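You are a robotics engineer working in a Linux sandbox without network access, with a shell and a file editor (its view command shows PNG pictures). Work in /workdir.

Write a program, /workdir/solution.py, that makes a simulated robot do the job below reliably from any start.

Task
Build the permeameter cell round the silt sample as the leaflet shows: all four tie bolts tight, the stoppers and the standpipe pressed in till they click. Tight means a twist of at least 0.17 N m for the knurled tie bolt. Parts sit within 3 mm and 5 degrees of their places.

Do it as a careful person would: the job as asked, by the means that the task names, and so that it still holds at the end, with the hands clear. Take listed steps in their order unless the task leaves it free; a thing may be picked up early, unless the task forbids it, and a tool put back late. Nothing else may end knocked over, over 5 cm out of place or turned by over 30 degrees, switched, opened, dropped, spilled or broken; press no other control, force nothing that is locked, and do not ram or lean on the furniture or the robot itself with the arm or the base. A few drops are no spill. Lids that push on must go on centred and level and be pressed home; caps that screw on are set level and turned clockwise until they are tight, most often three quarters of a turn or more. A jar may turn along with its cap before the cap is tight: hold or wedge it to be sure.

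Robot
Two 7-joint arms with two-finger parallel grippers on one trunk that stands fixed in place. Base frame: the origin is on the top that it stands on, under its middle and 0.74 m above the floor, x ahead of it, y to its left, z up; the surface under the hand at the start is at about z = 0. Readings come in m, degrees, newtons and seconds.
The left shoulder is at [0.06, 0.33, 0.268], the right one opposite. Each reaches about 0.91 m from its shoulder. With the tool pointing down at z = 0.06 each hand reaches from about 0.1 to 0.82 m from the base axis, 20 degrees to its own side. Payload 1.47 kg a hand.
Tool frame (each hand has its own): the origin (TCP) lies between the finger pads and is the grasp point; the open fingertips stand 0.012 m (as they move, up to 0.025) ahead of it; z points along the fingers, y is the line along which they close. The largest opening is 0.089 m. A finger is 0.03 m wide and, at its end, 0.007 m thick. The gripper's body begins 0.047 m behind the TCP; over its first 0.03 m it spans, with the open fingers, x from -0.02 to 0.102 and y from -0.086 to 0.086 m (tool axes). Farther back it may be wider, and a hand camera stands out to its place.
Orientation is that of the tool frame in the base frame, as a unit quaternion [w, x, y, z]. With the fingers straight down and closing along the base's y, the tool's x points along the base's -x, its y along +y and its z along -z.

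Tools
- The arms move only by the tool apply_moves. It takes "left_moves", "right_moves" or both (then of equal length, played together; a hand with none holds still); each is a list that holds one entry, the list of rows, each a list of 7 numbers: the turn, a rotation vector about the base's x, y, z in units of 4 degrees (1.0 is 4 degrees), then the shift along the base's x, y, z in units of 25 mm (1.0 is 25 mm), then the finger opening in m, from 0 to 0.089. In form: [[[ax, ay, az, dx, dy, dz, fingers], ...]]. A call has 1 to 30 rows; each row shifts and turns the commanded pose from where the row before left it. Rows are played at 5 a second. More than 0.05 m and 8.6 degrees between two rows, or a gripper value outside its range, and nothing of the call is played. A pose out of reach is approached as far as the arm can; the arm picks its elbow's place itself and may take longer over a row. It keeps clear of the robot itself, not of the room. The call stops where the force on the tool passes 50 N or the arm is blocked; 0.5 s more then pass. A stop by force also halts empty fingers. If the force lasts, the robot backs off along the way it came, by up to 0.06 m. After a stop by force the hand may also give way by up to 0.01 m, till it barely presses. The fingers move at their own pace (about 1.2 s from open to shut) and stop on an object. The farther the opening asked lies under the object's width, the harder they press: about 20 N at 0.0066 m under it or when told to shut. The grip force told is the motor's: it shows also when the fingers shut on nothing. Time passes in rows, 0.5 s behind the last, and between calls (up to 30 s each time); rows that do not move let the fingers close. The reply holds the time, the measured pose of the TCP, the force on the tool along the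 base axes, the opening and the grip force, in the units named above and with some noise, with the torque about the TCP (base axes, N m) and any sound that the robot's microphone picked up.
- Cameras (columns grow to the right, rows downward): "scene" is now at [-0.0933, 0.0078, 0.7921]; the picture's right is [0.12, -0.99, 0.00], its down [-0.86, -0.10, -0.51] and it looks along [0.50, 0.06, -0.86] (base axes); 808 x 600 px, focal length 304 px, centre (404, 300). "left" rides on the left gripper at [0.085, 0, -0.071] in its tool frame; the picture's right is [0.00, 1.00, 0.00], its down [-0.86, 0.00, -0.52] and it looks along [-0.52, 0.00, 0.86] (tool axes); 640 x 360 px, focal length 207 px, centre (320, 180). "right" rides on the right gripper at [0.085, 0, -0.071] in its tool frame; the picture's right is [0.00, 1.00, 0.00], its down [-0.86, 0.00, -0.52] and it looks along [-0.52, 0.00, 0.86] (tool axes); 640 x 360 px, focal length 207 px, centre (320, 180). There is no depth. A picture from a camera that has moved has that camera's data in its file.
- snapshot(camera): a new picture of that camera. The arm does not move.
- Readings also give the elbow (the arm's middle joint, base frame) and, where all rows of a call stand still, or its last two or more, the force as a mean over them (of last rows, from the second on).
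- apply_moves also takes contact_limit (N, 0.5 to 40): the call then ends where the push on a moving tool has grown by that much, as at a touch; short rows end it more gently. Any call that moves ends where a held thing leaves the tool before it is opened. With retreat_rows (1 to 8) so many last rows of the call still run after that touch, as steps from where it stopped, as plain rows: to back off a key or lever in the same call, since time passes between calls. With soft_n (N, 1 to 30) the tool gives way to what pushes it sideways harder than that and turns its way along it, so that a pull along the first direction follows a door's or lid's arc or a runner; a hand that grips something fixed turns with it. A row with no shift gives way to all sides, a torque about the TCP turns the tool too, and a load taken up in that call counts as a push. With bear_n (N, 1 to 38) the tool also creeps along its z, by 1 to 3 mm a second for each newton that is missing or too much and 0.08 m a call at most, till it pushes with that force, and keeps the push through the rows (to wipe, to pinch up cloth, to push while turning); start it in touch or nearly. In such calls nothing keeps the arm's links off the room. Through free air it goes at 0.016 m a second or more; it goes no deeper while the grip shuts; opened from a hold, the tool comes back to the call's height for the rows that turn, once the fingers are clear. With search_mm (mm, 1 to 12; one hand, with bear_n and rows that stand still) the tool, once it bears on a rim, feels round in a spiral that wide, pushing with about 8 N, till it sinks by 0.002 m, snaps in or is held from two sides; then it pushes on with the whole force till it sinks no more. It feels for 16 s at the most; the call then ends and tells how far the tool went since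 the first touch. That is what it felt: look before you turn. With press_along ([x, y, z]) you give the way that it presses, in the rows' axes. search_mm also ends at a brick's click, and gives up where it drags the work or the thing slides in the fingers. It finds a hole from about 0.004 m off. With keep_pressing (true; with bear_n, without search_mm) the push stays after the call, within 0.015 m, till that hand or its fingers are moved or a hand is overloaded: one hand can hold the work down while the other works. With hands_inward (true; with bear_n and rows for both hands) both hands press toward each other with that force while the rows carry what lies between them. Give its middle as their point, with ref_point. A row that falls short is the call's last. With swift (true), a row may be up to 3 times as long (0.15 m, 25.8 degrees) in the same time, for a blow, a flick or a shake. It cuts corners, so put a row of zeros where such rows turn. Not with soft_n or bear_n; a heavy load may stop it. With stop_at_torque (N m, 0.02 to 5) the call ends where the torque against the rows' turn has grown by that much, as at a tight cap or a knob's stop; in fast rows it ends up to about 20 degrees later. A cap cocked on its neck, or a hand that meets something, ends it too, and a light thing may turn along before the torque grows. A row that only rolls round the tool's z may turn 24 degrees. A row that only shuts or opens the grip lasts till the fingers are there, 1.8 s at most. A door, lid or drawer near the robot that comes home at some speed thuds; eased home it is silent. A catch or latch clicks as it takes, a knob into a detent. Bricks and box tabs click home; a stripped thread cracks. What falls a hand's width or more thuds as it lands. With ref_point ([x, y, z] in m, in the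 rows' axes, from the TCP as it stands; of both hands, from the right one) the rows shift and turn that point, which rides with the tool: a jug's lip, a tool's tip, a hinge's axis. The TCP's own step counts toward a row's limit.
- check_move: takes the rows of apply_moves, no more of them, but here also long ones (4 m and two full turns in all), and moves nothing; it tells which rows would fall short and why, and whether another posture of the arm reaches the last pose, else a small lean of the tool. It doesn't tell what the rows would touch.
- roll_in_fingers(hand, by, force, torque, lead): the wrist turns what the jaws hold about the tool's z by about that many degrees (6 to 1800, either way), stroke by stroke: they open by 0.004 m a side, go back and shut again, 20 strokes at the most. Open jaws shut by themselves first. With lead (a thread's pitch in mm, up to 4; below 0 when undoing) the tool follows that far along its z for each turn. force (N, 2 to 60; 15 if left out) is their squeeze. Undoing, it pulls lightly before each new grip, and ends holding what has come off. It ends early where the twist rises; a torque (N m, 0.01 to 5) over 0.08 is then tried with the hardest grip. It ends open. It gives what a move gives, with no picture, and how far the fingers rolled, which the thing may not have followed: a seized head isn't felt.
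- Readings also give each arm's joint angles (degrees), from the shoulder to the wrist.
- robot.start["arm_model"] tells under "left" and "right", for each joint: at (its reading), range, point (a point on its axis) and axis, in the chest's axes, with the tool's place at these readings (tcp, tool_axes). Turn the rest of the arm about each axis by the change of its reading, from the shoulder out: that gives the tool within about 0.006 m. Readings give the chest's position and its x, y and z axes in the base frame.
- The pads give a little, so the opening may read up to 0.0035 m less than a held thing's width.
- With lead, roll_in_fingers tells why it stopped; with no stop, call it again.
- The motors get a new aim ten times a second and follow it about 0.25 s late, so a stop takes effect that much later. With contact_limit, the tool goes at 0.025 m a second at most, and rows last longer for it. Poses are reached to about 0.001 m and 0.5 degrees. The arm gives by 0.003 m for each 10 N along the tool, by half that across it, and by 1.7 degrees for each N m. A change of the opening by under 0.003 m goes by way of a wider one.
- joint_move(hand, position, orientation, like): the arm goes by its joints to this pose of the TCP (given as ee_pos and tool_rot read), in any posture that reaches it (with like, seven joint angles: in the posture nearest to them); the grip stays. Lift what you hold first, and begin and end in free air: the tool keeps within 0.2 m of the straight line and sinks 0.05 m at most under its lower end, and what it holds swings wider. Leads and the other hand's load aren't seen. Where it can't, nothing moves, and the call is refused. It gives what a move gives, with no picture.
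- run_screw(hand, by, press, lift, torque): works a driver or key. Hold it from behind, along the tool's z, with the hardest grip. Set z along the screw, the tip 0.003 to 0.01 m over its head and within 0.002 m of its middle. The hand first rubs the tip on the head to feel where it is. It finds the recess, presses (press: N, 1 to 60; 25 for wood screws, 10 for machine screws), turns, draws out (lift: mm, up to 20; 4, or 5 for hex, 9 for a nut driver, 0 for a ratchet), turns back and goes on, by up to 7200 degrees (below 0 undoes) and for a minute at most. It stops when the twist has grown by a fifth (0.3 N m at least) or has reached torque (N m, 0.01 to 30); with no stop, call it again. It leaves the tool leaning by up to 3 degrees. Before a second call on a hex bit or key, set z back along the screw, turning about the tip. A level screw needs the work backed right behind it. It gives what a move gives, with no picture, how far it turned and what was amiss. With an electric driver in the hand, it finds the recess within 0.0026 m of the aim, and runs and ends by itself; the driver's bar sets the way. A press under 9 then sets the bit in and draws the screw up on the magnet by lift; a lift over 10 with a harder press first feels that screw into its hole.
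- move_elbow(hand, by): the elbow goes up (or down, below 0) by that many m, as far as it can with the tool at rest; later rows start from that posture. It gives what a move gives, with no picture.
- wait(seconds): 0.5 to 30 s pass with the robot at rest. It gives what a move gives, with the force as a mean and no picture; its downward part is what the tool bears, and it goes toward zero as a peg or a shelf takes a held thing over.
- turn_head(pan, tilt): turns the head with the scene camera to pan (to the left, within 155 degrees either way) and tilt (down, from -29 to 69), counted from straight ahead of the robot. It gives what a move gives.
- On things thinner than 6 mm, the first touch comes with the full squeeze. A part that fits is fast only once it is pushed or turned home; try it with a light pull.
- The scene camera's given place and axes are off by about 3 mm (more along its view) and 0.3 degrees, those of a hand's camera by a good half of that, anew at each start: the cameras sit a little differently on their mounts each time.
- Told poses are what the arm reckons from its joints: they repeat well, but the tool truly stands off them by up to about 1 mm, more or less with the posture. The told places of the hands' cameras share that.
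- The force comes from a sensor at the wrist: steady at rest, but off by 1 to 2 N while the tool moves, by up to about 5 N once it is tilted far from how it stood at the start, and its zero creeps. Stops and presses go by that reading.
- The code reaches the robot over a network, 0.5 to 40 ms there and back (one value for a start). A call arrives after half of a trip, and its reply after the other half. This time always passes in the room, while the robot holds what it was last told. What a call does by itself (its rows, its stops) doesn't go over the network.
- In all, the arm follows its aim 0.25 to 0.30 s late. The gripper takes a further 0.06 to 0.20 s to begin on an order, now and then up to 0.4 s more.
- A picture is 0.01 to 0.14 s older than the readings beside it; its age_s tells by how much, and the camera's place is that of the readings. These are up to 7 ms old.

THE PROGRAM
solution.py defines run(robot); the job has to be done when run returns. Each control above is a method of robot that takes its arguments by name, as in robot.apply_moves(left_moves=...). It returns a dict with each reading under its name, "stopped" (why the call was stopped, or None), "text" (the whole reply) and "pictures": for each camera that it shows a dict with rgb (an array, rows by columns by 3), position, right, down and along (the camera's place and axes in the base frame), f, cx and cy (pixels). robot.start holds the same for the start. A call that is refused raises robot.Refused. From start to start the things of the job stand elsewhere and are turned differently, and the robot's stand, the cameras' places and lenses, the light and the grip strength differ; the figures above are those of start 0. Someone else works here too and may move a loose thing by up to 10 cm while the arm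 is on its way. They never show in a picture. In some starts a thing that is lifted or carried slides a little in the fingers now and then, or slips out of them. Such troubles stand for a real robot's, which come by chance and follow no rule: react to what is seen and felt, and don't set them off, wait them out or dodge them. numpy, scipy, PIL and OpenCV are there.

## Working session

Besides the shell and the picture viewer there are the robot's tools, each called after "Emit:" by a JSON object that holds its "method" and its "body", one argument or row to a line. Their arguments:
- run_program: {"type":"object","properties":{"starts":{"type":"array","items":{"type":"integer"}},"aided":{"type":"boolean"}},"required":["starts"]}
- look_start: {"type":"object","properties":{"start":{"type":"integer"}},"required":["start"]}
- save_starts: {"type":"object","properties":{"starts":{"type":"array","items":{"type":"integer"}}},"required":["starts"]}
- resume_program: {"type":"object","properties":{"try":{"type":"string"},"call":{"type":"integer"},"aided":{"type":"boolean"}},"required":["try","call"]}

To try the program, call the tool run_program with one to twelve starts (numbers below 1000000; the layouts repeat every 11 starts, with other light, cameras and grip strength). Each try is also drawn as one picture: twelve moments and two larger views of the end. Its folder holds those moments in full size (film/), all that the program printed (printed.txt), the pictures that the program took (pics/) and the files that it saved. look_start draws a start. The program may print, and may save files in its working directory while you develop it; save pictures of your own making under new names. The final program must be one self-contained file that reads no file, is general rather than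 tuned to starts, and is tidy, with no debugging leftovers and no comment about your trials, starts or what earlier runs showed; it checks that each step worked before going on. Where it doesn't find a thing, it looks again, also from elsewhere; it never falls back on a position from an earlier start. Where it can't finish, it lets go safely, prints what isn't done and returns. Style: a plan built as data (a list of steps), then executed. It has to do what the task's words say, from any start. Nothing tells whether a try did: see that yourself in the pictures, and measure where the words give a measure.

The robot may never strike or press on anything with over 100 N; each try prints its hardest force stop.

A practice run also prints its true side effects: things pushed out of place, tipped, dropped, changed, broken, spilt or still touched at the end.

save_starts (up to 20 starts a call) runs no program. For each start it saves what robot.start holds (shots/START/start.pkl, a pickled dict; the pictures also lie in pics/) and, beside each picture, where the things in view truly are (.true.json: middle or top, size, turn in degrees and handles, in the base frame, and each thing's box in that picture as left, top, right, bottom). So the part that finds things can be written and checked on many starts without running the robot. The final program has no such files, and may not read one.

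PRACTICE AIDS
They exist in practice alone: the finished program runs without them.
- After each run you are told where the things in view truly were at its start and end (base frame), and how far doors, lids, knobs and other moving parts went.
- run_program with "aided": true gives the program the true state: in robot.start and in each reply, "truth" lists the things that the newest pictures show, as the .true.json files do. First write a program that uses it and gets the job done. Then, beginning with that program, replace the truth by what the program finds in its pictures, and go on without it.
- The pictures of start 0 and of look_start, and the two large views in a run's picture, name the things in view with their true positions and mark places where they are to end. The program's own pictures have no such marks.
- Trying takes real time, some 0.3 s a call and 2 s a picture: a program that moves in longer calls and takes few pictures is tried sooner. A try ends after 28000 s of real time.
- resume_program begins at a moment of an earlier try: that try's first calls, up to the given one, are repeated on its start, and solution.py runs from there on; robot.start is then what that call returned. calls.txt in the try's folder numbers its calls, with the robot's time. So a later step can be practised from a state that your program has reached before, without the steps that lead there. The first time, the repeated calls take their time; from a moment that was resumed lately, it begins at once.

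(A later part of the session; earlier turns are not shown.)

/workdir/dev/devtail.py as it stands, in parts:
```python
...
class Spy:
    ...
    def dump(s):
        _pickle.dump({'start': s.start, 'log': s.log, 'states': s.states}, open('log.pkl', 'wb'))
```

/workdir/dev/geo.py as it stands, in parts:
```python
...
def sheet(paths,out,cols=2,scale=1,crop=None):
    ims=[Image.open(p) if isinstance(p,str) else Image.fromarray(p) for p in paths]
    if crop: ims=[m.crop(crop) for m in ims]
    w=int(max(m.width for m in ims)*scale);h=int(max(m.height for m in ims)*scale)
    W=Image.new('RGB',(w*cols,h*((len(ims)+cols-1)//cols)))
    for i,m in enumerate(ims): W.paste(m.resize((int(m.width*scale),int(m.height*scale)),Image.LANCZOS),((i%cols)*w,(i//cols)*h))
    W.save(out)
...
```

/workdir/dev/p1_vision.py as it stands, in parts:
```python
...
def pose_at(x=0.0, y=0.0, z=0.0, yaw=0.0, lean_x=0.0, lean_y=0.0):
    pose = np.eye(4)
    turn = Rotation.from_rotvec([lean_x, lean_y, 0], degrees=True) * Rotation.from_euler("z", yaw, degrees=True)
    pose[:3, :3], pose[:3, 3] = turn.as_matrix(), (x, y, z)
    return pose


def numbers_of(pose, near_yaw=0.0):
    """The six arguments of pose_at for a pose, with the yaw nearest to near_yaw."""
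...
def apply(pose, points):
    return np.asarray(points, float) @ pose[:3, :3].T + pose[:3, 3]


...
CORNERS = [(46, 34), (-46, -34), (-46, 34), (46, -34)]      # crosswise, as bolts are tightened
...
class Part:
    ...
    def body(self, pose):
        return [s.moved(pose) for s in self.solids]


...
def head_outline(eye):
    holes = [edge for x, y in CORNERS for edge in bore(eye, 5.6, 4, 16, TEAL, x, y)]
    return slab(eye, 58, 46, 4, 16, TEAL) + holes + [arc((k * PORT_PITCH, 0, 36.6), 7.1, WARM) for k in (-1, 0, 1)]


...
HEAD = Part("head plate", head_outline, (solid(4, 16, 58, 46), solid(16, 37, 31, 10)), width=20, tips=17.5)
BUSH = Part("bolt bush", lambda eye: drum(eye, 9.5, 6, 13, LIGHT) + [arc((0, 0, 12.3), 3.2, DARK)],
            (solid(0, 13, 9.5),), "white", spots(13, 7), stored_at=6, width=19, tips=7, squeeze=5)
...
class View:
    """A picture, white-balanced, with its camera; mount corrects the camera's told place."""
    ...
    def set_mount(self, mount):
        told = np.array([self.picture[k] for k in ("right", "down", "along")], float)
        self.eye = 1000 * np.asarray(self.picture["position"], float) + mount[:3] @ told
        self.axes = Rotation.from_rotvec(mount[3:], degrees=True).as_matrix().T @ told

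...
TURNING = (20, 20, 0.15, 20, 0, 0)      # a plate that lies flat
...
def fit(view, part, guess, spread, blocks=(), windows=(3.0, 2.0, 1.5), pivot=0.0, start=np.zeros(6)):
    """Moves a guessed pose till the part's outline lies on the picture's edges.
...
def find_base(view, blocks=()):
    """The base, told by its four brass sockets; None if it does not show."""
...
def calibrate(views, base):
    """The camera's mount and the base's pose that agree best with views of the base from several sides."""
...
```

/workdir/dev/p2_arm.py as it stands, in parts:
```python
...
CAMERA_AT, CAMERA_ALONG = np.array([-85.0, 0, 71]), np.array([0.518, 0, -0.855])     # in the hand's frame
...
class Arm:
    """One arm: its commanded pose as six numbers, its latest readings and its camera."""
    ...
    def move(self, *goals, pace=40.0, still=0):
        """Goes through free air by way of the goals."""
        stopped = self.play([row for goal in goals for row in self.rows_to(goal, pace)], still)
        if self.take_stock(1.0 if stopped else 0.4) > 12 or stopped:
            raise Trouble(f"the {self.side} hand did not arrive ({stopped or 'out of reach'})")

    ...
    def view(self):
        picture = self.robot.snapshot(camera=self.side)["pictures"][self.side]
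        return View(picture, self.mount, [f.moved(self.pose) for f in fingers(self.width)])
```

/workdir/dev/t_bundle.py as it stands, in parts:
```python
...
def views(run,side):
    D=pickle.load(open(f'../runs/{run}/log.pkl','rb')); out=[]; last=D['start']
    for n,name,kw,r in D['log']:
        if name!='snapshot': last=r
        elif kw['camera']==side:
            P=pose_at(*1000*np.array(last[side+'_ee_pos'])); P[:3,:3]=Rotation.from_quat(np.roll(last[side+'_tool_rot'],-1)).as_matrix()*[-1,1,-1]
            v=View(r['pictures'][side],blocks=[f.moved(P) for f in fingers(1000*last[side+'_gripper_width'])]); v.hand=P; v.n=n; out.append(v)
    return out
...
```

View /workdir/start0/pics/000_scene.png

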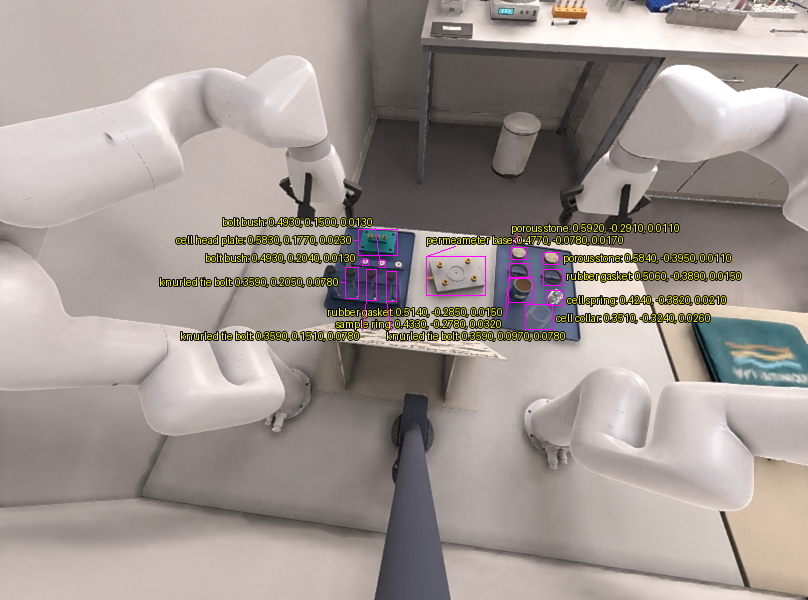

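```bash
cd /workdir; ls; ls -d runs/* tries/* 2>/dev/null | head -30; ls shots; cat dev/t_bundle.py dev/t_dims.py dev/geo.py; python3 -c "
import json
d=json.load(open('/workdir/shots/0/pics/000_scene.true.json')) if __import__('os').path.exists('/workdir/shots/0/pics/000_scene.true.json') else None
print(str(d)[:1500])"; ls shots/0 shots/0/*
```

```text
dev
pics
runs
shots
solution.py
start0
runs/002_start0
runs/003_start0
runs/004_start4
runs/005_start4
runs/006_start4
runs/007_start4
runs/008_start4
runs/009_start4
runs/010_start4
runs/011_start4
runs/012_start4
runs/013_start4
runs/014_start4
runs/015_start4
runs/016_start4
0
1
10
2
3
4
5
6
7
8
9
import pickle,sys
exec(open('p1_vision.py').read()+open('p2_arm.py').read())
np.set_printoptions(precision=2,suppress=True,linewidth=160)
def views(run,side):
    D=pickle.load(open(f'../runs/{run}/log.pkl','rb')); out=[]; last=D['start']
    for n,name,kw,r in D['log']:
        if name!='snapshot': last=r
        elif kw['camera']==side:
            P=pose_at(*1000*np.array(last[side+'_ee_pos'])); P[:3,:3]=Rotation.from_quat(np.roll(last[side+'_tool_rot'],-1)).as_matrix()*[-1,1,-1]
            v=View(r['pictures'][side],blocks=[f.moved(P) for f in fingers(1000*last[side+'_gripper_width'])]); v.hand=P; v.n=n; out.append(v)
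    return out
if __name__=='__main__':
  base=pose_at(403.9,-74.8,0,85)
  for side,V,m0 in (('left',views('013_start4','left')[:3],[.13,-.75,-5.18,.31,0,0]),('right',views('013_start4','right')[:3],[.6,.7,.77,.14,0,0])):
    obs=[]
    for v in V: obs.append((v,BASE,base,[],'b'))
    if side=='left':
        W=views('014_start4','left'); head=pose_at(403.8,-75.7,130.5,85)
        obs.append((W[0],HEAD,pose_at(584.7,193.3,4,90),[],'t'))
        for i in (1,2,7,8,13,14): obs.append((W[i],BASE,base,HEAD.body(head)+HEAD.body(head@pose_at(z=14))*(i==1),'b'))
        for i in (2,4,5,7,8,10,11,13,14,16,17): obs.append((W[i],HEAD,head,[],'h'))
    else:
        W=views('013_start4','right')
        for i in (4,5,7,8,10,11): obs.append((W[i],BASE,base,[solid(0,90,29).moved(base)],'b'))
    M=[]
    for v,part,p,bl,k in obs:
        v.set_mount(np.array(m0)); f=fit(v,part,p,(5,5,5,5,0,0),bl,windows=(4,3,2,1.5)); m=match_outline(v,part,f.pose,1.5,bl); M.append(m)
        f2=fit(v,part,p,(5,5,0,5,0,0),bl,windows=(4,3,2,1.5))
        print(side,k,v.n,numbers_of(v.hand)[2:4].round(),numbers_of(f.pose)[:4],round(f.match,2),'fixed z',numbers_of(f2.pose)[[0,1,3]],round(f2.match,2))
    f0=V[0].focal
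    for usef in (0,1):
        def res(x):
            P={'b':pose_at(x[7],x[8],0,x[9]),'h':pose_at(*x[10:14]),'t':pose_at(x[14],x[15],4,x[16])}; out=[]
            for (v,part,p,bl,k),m in zip(obs,M):
                v.set_mount(x[:6]); v.focal=f0*(1+usef*x[6]/100); out.append(misses(v,P[k],m)*m[3])
            return np.concatenate(out+[0.01*(x-x0)])
        x0=np.r_[m0,0,403.9,-74.8,85,403.8,-75.7,130.5,85,584.7,193.3,90]
        r=least_squares(res,x0,loss='soft_l1',f_scale=0.4); print(usef,r.x,round(r.cost,1),len(r.fun))
from t_bundle import *
import t_bundle as B
mL=np.array([.13,-.75,-5.18,.31,0,0])
W=views('014_start4','left'); X=views('016_start4','left')
head=pose_at(403.8,-75.5,131,85)
bushes=[s for c in CORNERS for s in BUSH.body(head@pose_at(*c,10))]
obs=[(W[0],pose_at(584.7,193.3,4,90),[],'t')]+[(W[i],head,bushes if i>2 else [],'h') for i in (2,4,5,7,8,10,11,13,14,16,17)]
def mk(hx,hy,lo,hi,pr,pz,use=(1,1,1)):
    return Part('h',lambda eye:(slab(eye,hx,hy,lo,hi,TEAL) if use[0] else [])+([e for x,y in CORNERS for e in bore(eye,5.6,lo,hi,TEAL,x,y)] if use[1] else [])+([arc((k*24,0,pz),pr,WARM) for k in (-1,0,1)] if use[2] else []),HEAD.solids)
for v,*_ in obs: v.set_mount(mL)
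P=mk(58,46,4,16,7.1,36.6)
M=[]
for v,p,bl,k in obs:
    f=fit(v,P,p,(5,5,5,5,0,0),bl,windows=(4,3,2,1.5)); f2=fit(v,P,p,(5,5,0,5,0,0),bl,windows=(4,3,2,1.5))
    print(k,v.n,numbers_of(v.hand)[2:4].round(),numbers_of(f.pose)[:4],round(f.match,2),'fixed z',numbers_of(f2.pose)[[0,1,3]],round(f2.match,2)); M.append(match_outline(v,P,f.pose,1.5,bl))
def res(x):
    out=[]
    for (v,p,bl,k),m in zip(obs,M):
        q=m[0].copy(); port=q[:,2]>30; ex=abs(abs(q[:,0])-58)<1e-6; ey=abs(abs(q[:,1])-46)<1e-6
        q[ex,0]*=x[0]/58; q[ey,1]*=x[1]/46; lo=q[:,2]==4; hi=q[:,2]==16; q[lo,2]=x[2]; q[hi,2]=x[3]; q[port,2]=x[5]
        c=np.round(q[port,0]/24)*24; q[port,0]=c+(q[port,0]-c)*x[4]/7.1; q[port,1]*=x[4]/7.1
        pose=pose_at(*x[6:8],131,x[8]) if k=='h' else pose_at(x[9],x[10],x[11],x[12])
        out.append(misses(v,pose,(q,*m[1:]))*m[3])
    return np.concatenate(out)
r=least_squares(res,[58,46,4,16,7.1,36.6,403.8,-75.5,85,584.7,193.3,4,90],loss='soft_l1',f_scale=.4); print(r.x,r.cost,len(r.fun))
import json,numpy as np,cv2
from PIL import Image
class Cam:
        if isinstance(path,dict): d=path; s.rgb=d['rgb']
        else:
            d=json.load(open(path+'.json')); s.rgb=np.array(Image.open(path+'.png').convert('RGB'))
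        s.d=dict(d,rgb=s.rgb)
        s.p=np.array(d['position']); s.R=np.array([d['right'],d['down'],d['along']]); s.f=d['f']; s.c=np.array([d['cx'],d['cy']])
    def ray(s,u,v): 
        r=s.R.T@np.array([(u-s.c[0])/s.f,(v-s.c[1])/s.f,1]); return r/np.linalg.norm(r)
    def onz(s,u,v,z):
        r=s.ray(u,v); return s.p+r*(z-s.p[2])/r[2]
    def proj(s,P):
        q=(np.asarray(P)-s.p)@s.R.T; return q[...,:2]/q[...,2:]*s.f+s.c
    def ortho(s,o,ex,ey,w,h,res):
        u=(np.arange(int(w/res))+.5)*res-w/2; v=(np.arange(int(h/res))+.5)*res-h/2
        P=np.array(o)+u[None,:,None]*np.array(ex)+v[:,None,None]*np.array(ey)
        uv=(s.proj(P)-0.5).astype(np.float32)
        return cv2.remap(s.rgb,uv[...,0],uv[...,1],cv2.INTER_CUBIC)
def tri(obs):
    A=np.zeros((3,3));b=np.zeros(3)
    for c,u,v in obs:
        r=c.ray(u,v);M=np.eye(3)-np.outer(r,r);A+=M;b+=M@c.p
    return np.linalg.solve(A,b)
def sheet(paths,out,cols=2,scale=1,crop=None):
    ims=[Image.open(p) if isinstance(p,str) else Image.fromarray(p) for p in paths]
    if crop: ims=[m.crop(crop) for m in ims]
    w=int(max(m.width for m in ims)*scale);h=int(max(m.height for m in ims)*scale)
    W=Image.new('RGB',(w*cols,h*((len(ims)+cols-1)//cols)))
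    for i,m in enumerate(ims): W.paste(m.resize((int(m.width*scale),int(m.height*scale)),Image.LANCZOS),((i%cols)*w,(i//cols)*h))
    W.save(out)
def grid(img,res,step=0.01,w=None,h=None,label=None):
    img=np.ascontiguousarray(img); H,W=img.shape[:2]
    for k in range(-30,31):
        x=int(round(W/2+k*step/res)); y=int(round(H/2+k*step/res))
        c=(255,255,0) if k==0 else (0,255,0)
        ov=img.copy(); cv2.line(ov,(x,0),(x,H),c,1); cv2.line(ov,(0,y),(W,y),c,1)
        img=cv2.addWeighted(ov,0.3,img,0.7,0)
    if label: cv2.putText(img,label,(5,15),0,0.5,(255,255,255),1)
    return img
def axes(yaw):
    a=np.radians(yaw); return np.array([np.cos(a),np.sin(a),0]),np.array([np.sin(a),-np.cos(a),0])
{'time_s': 0.0, 'things': [{'name': 'permeameter base', 'centre': [0.477, -0.078, 0.017], 'size': [0.172, 0.116, 0.033], 'yaw': 107.0, 'tilt': 0, 'foot_top_z': [0.0, 0.033], 'box': [426, 256, 485, 295]}, {'name': 'porous stone', 'centre': [0.592, -0.291, 0.011], 'size': [0.044, 0.044, 0.013], 'yaw': 85.0, 'tilt': 0, 'foot_top_z': [0.004, 0.017], 'box': [511, 247, 526, 259]}, {'name': 'rubber gasket', 'centre': [0.514, -0.285, 0.015], 'size': [0.058, 0.058, 0.005], 'yaw': 85.0, 'tilt': 0, 'foot_top_z': [0.012, 0.017], 'box': [509, 263, 528, 278]}, {'name': 'sample ring', 'centre': [0.433, -0.278, 0.032], 'size': [0.054, 0.054, 0.056], 'yaw': 85.0, 'tilt': 0, 'foot_top_z': [0.004, 0.06], 'box': [508, 277, 533, 302]}, {'name': 'porous stone', 'centre': [0.584, -0.395, 0.011], 'size': [0.044, 0.044, 0.013], 'yaw': 85.0, 'tilt': 0, 'foot_top_z': [0.004, 0.017], 'box': [543, 252, 559, 264]}, {'name': 'rubber gasket', 'centre': [0.506, -0.389, 0.015], 'size': [0.058, 0.058, 0.005], 'yaw': 85.0, 'tilt': 0, 'foot_top_z': [0.012, 0.017], 'box': [543, 269, 562, 285]}, {'name': 'cell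 spring', 'centre': [0.424, -0.382, 0.021], 'size': [0.034, 0.034, 0.034], 'yaw': 85.0, 'tilt': 0, 'foot_top_z': [0.004, 0.038], 'box': [547, 290, 563, 305]}, {'name': 'cell collar', 'centre': [0.351, -0.324, 0.026], 'size': [0.058, 0.058, 0.044], 'yaw': 85.0, 'tilt': 0, 'foot_top_z': [0.004, 0.048], 'box': [525, 304, 552, 329]}, {'name': 'cell head plate', 'centre': [0.583, 0.177, 0.023], 'size': [0.116, 0.0
shots/0/start.pkl

shots/0:
pics
start.pkl

shots/0/pics:
000_left.json
000_left.png
000_left.true.json
000_right.json
000_right.png
000_right.true.json
000_scene.json
000_scene.png
000_scene.true.json
```

```bash
cd /workdir/dev; sed -i 's/for edge in bore(eye, 5.6, 4, 16, TEAL, x, y)\]/for edge in bore(eye, 5.6, 4.3, 14.4, TEAL, x, y)]/; s/slab(eye, 58, 46, 4, 16, TEAL) + holes + \[arc((k \* PORT_PITCH, 0, 36.6)/slab(eye, 57.4, 45.5, 4.3, 14.4, TEAL) + holes + [arc((k * PORT_PITCH, 0, 35.7)/' p1_vision.py
cat > t_tmp.py <<'E'
from t_bundle import *
from geo import sheet
W=views('013_start4','right'); X=views('016_start4','left'); Y=views('014_start4','left')
print([ (i,v.n) for i,v in enumerate(W)]); print([(i,v.n) for i,v in enumerate(X)])
sheet([W[6].picture['rgb'],W[9].picture['rgb'],W[10].picture['rgb'],Y[-2].picture['rgb'],X[-1].picture['rgb'],X[-4].picture['rgb']],'../pics/s1.png',cols=2,scale=1.25)
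mL=np.array([.13,-.75,-5.18,.31,0,0]); head=pose_at(403.8,-75.5,131,85)
bushes=[s for c in CORNERS for s in BUSH.body(head@pose_at(*c,10))]
for i in (2,4,5,7,8,10,11,13,14,16,17):
    v=Y[i]; v.set_mount(mL); f=fit(v,HEAD,head,(5,5,5,5,0,0),bushes if i>2 else [],windows=(4,3,2,1.5)); f2=fit(v,HEAD,head,TURNING,bushes if i>2 else [],windows=(4,3,2,1.5))
    print(i,numbers_of(v.hand)[2:4].round(),numbers_of(f.pose)[:4],round(f.match,2),numbers_of(f2.pose)[:4],round(f2.match,2),round(f2.seen,2))
E
python3 t_tmp.py
```

```text
[(0, 11), (1, 13), (2, 15), (3, 17), (4, 23), (5, 27), (6, 29), (7, 35), (8, 39), (9, 44), (10, 50), (11, 54), (12, 56), (13, 62), (14, 66), (15, 68), (16, 74), (17, 78), (18, 83), (19, 89), (20, 93), (21, 95), (22, 101), (23, 105)]
[(0, 7), (1, 10), (2, 16), (3, 24), (4, 27), (5, 33), (6, 41), (7, 44), (8, 50), (9, 59), (10, 84), (11, 87), (12, 93), (13, 99)]
2 [222. -95.] [404.03 -76.05 129.87  84.71] 0.9 [404.15 -75.22 130.89  84.78] 0.8 0.77
4 [ 186. -180.] [403.76 -75.56 131.01  84.82] 0.97 [403.75 -75.57 131.    84.82] 0.97 0.67
5 [ 227. -180.] [404.38 -75.3  131.01  84.75] 0.99 [404.38 -75.3  131.01  84.75] 0.99 0.68
7 [ 186. -180.] [404.36 -75.3  130.58  84.9 ] 0.97 [404.6  -75.44 130.93  84.89] 0.97 0.42
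8 [ 226. -180.] [404.72 -75.01 130.65  84.92] 0.95 [404.88 -75.12 130.97  84.86] 0.96 0.55
10 [186. 180.] [404.48 -75.12 130.97  84.81] 0.97 [404.48 -75.12 130.99  84.81] 0.97 0.63
11 [222. 180.] [404.49 -75.58 131.35  85.28] 0.96 [404.44 -75.51 131.09  85.29] 0.95 0.68
13 [ 186. -180.] [403.98 -74.63 130.57  85.11] 1.0 [404.24 -74.44 130.97  85.06] 1.0 0.28
14 [ 226. -180.] [404.29 -75.05 131.01  84.97] 0.98 [404.29 -75.05 131.    84.97] 0.98 0.52
16 [ 318. -180.] [404.8  -74.92 131.39  85.02] 0.98 [404.75 -74.97 131.02  85.02] 0.98 0.69
17 [ 188. -180.] [403.85 -75.53 131.14  85.12] 0.96 [403.83 -75.58 131.04  85.11] 0.96 0.69
```

View /workdir/pics/s1.png

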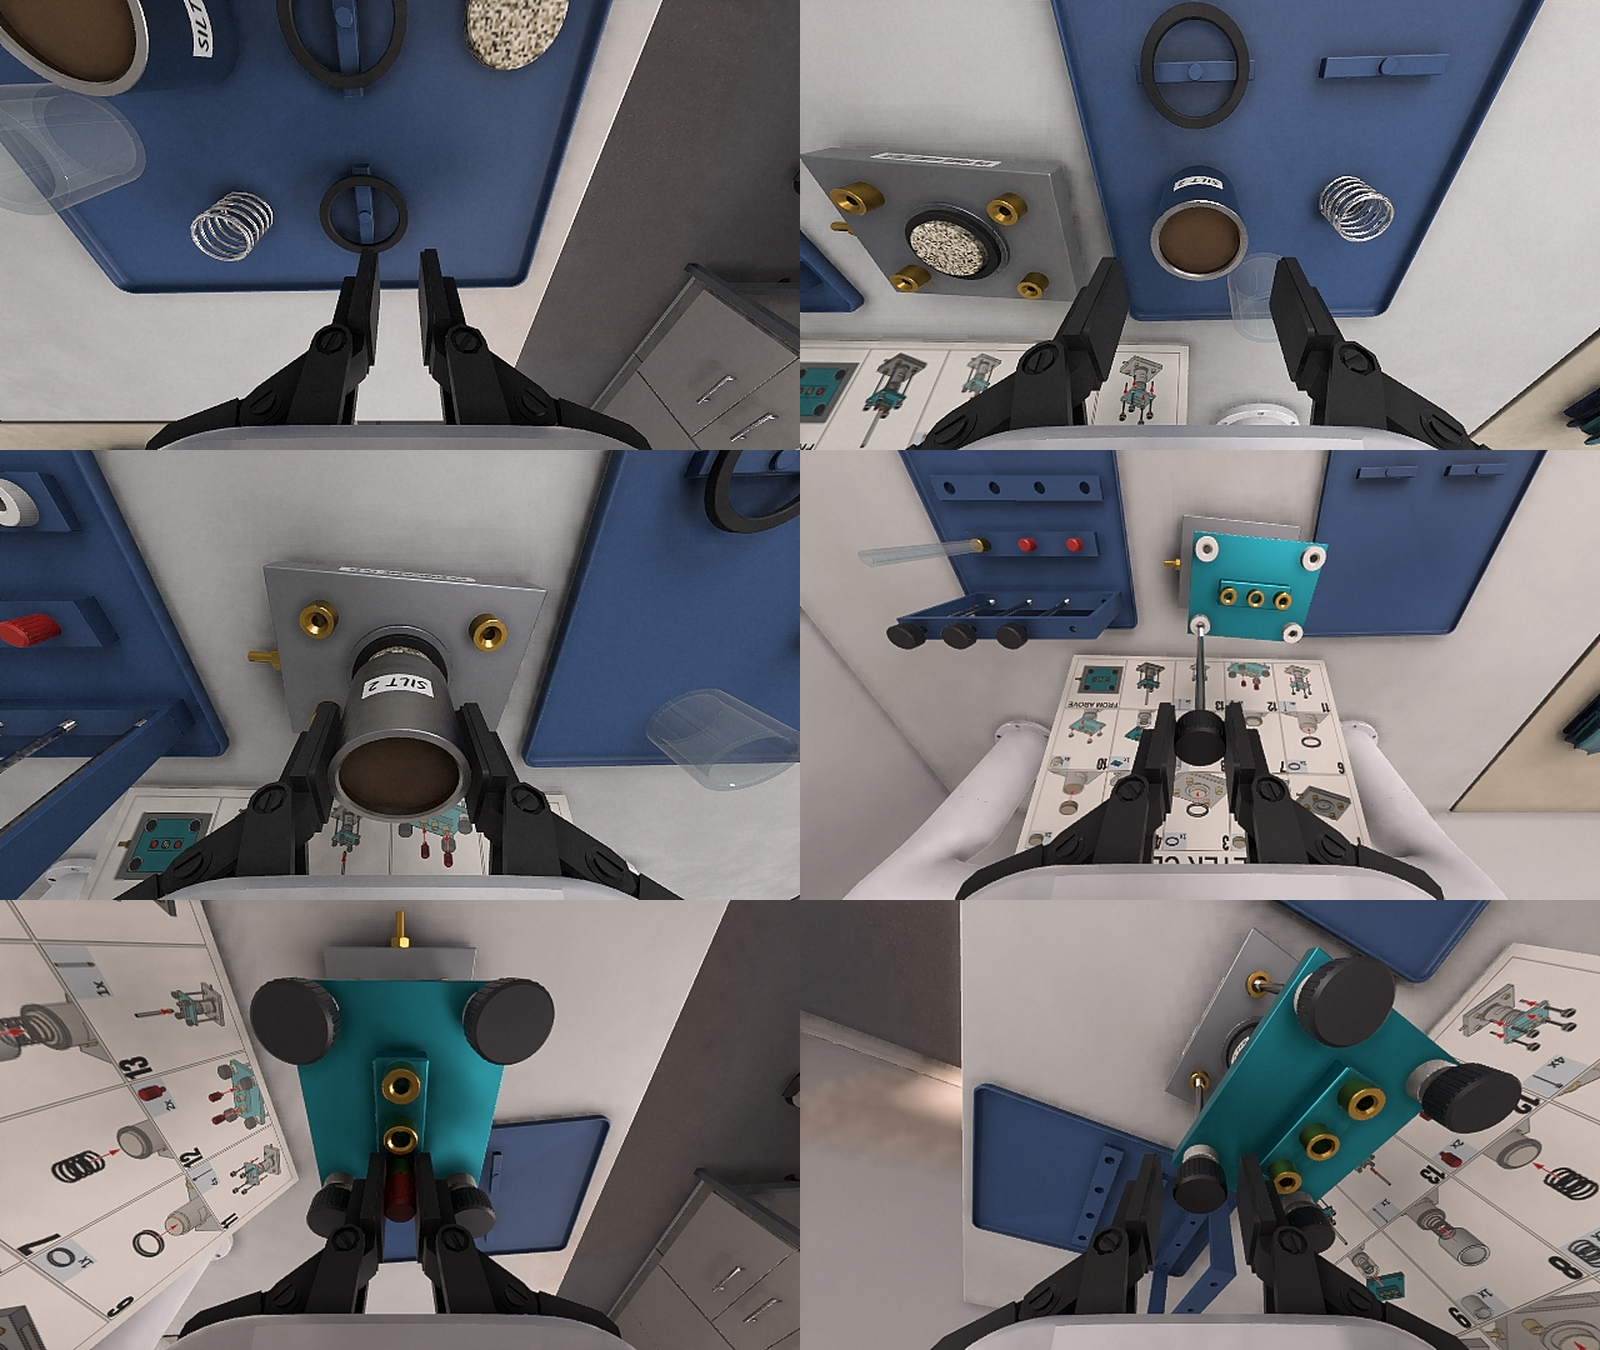

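```bash
cd /workdir/dev; cat > x7.py <<'E'

def run(robot):
    spy=Spy(robot)
    try: test(spy)
    finally: spy.dump()
def test(robot):
    R=Arm(robot,'right'); L=Arm(robot,'left')
    base=max((f for c in ('scene','left','right') if (f:=find_base(View(robot.start['pictures'][c])))),key=lambda f:f.match).pose
    def look(a,p,d,yaw):
        g=np.array([*(np.array(p)-apply(pose_at(yaw=yaw),CAMERA_AT+d*CAMERA_ALONG)),yaw,0,0]); a.move(g,still=3); return a.view()
    def park(a,s):
        a.move(np.array([*a.aim[:2],330,*a.aim[3:]]),np.array([480,base[1,3]+330*s,330,a.home_yaw,0,0]))
    park(L,1); park(R,-1)
    c=apply(base,(0,0,25))
    for a,s in ((L,1),(R,-1)):
        vs=[look(a,c,300,a.home_yaw),look(a,c,220,a.home_yaw+90),look(a,c,220,a.home_yaw-90)]
        a.mount,base=calibrate(vs,base); robot.states[a.side]=(a.mount,base)
        a.move(np.array([*a.aim[:2],240,*a.aim[3:]]))
        for x,y in ((560,240),(540,340),(440,290)):
            a.move(np.array([x,base[1,3]+y*s,220,a.home_yaw,0,0]),still=3); a.view()
        if a is L: park(L,1)
E
cat p1_vision.py p2_arm.py devtail.py x7.py > ../solution.py
```

```text
(no output)
```

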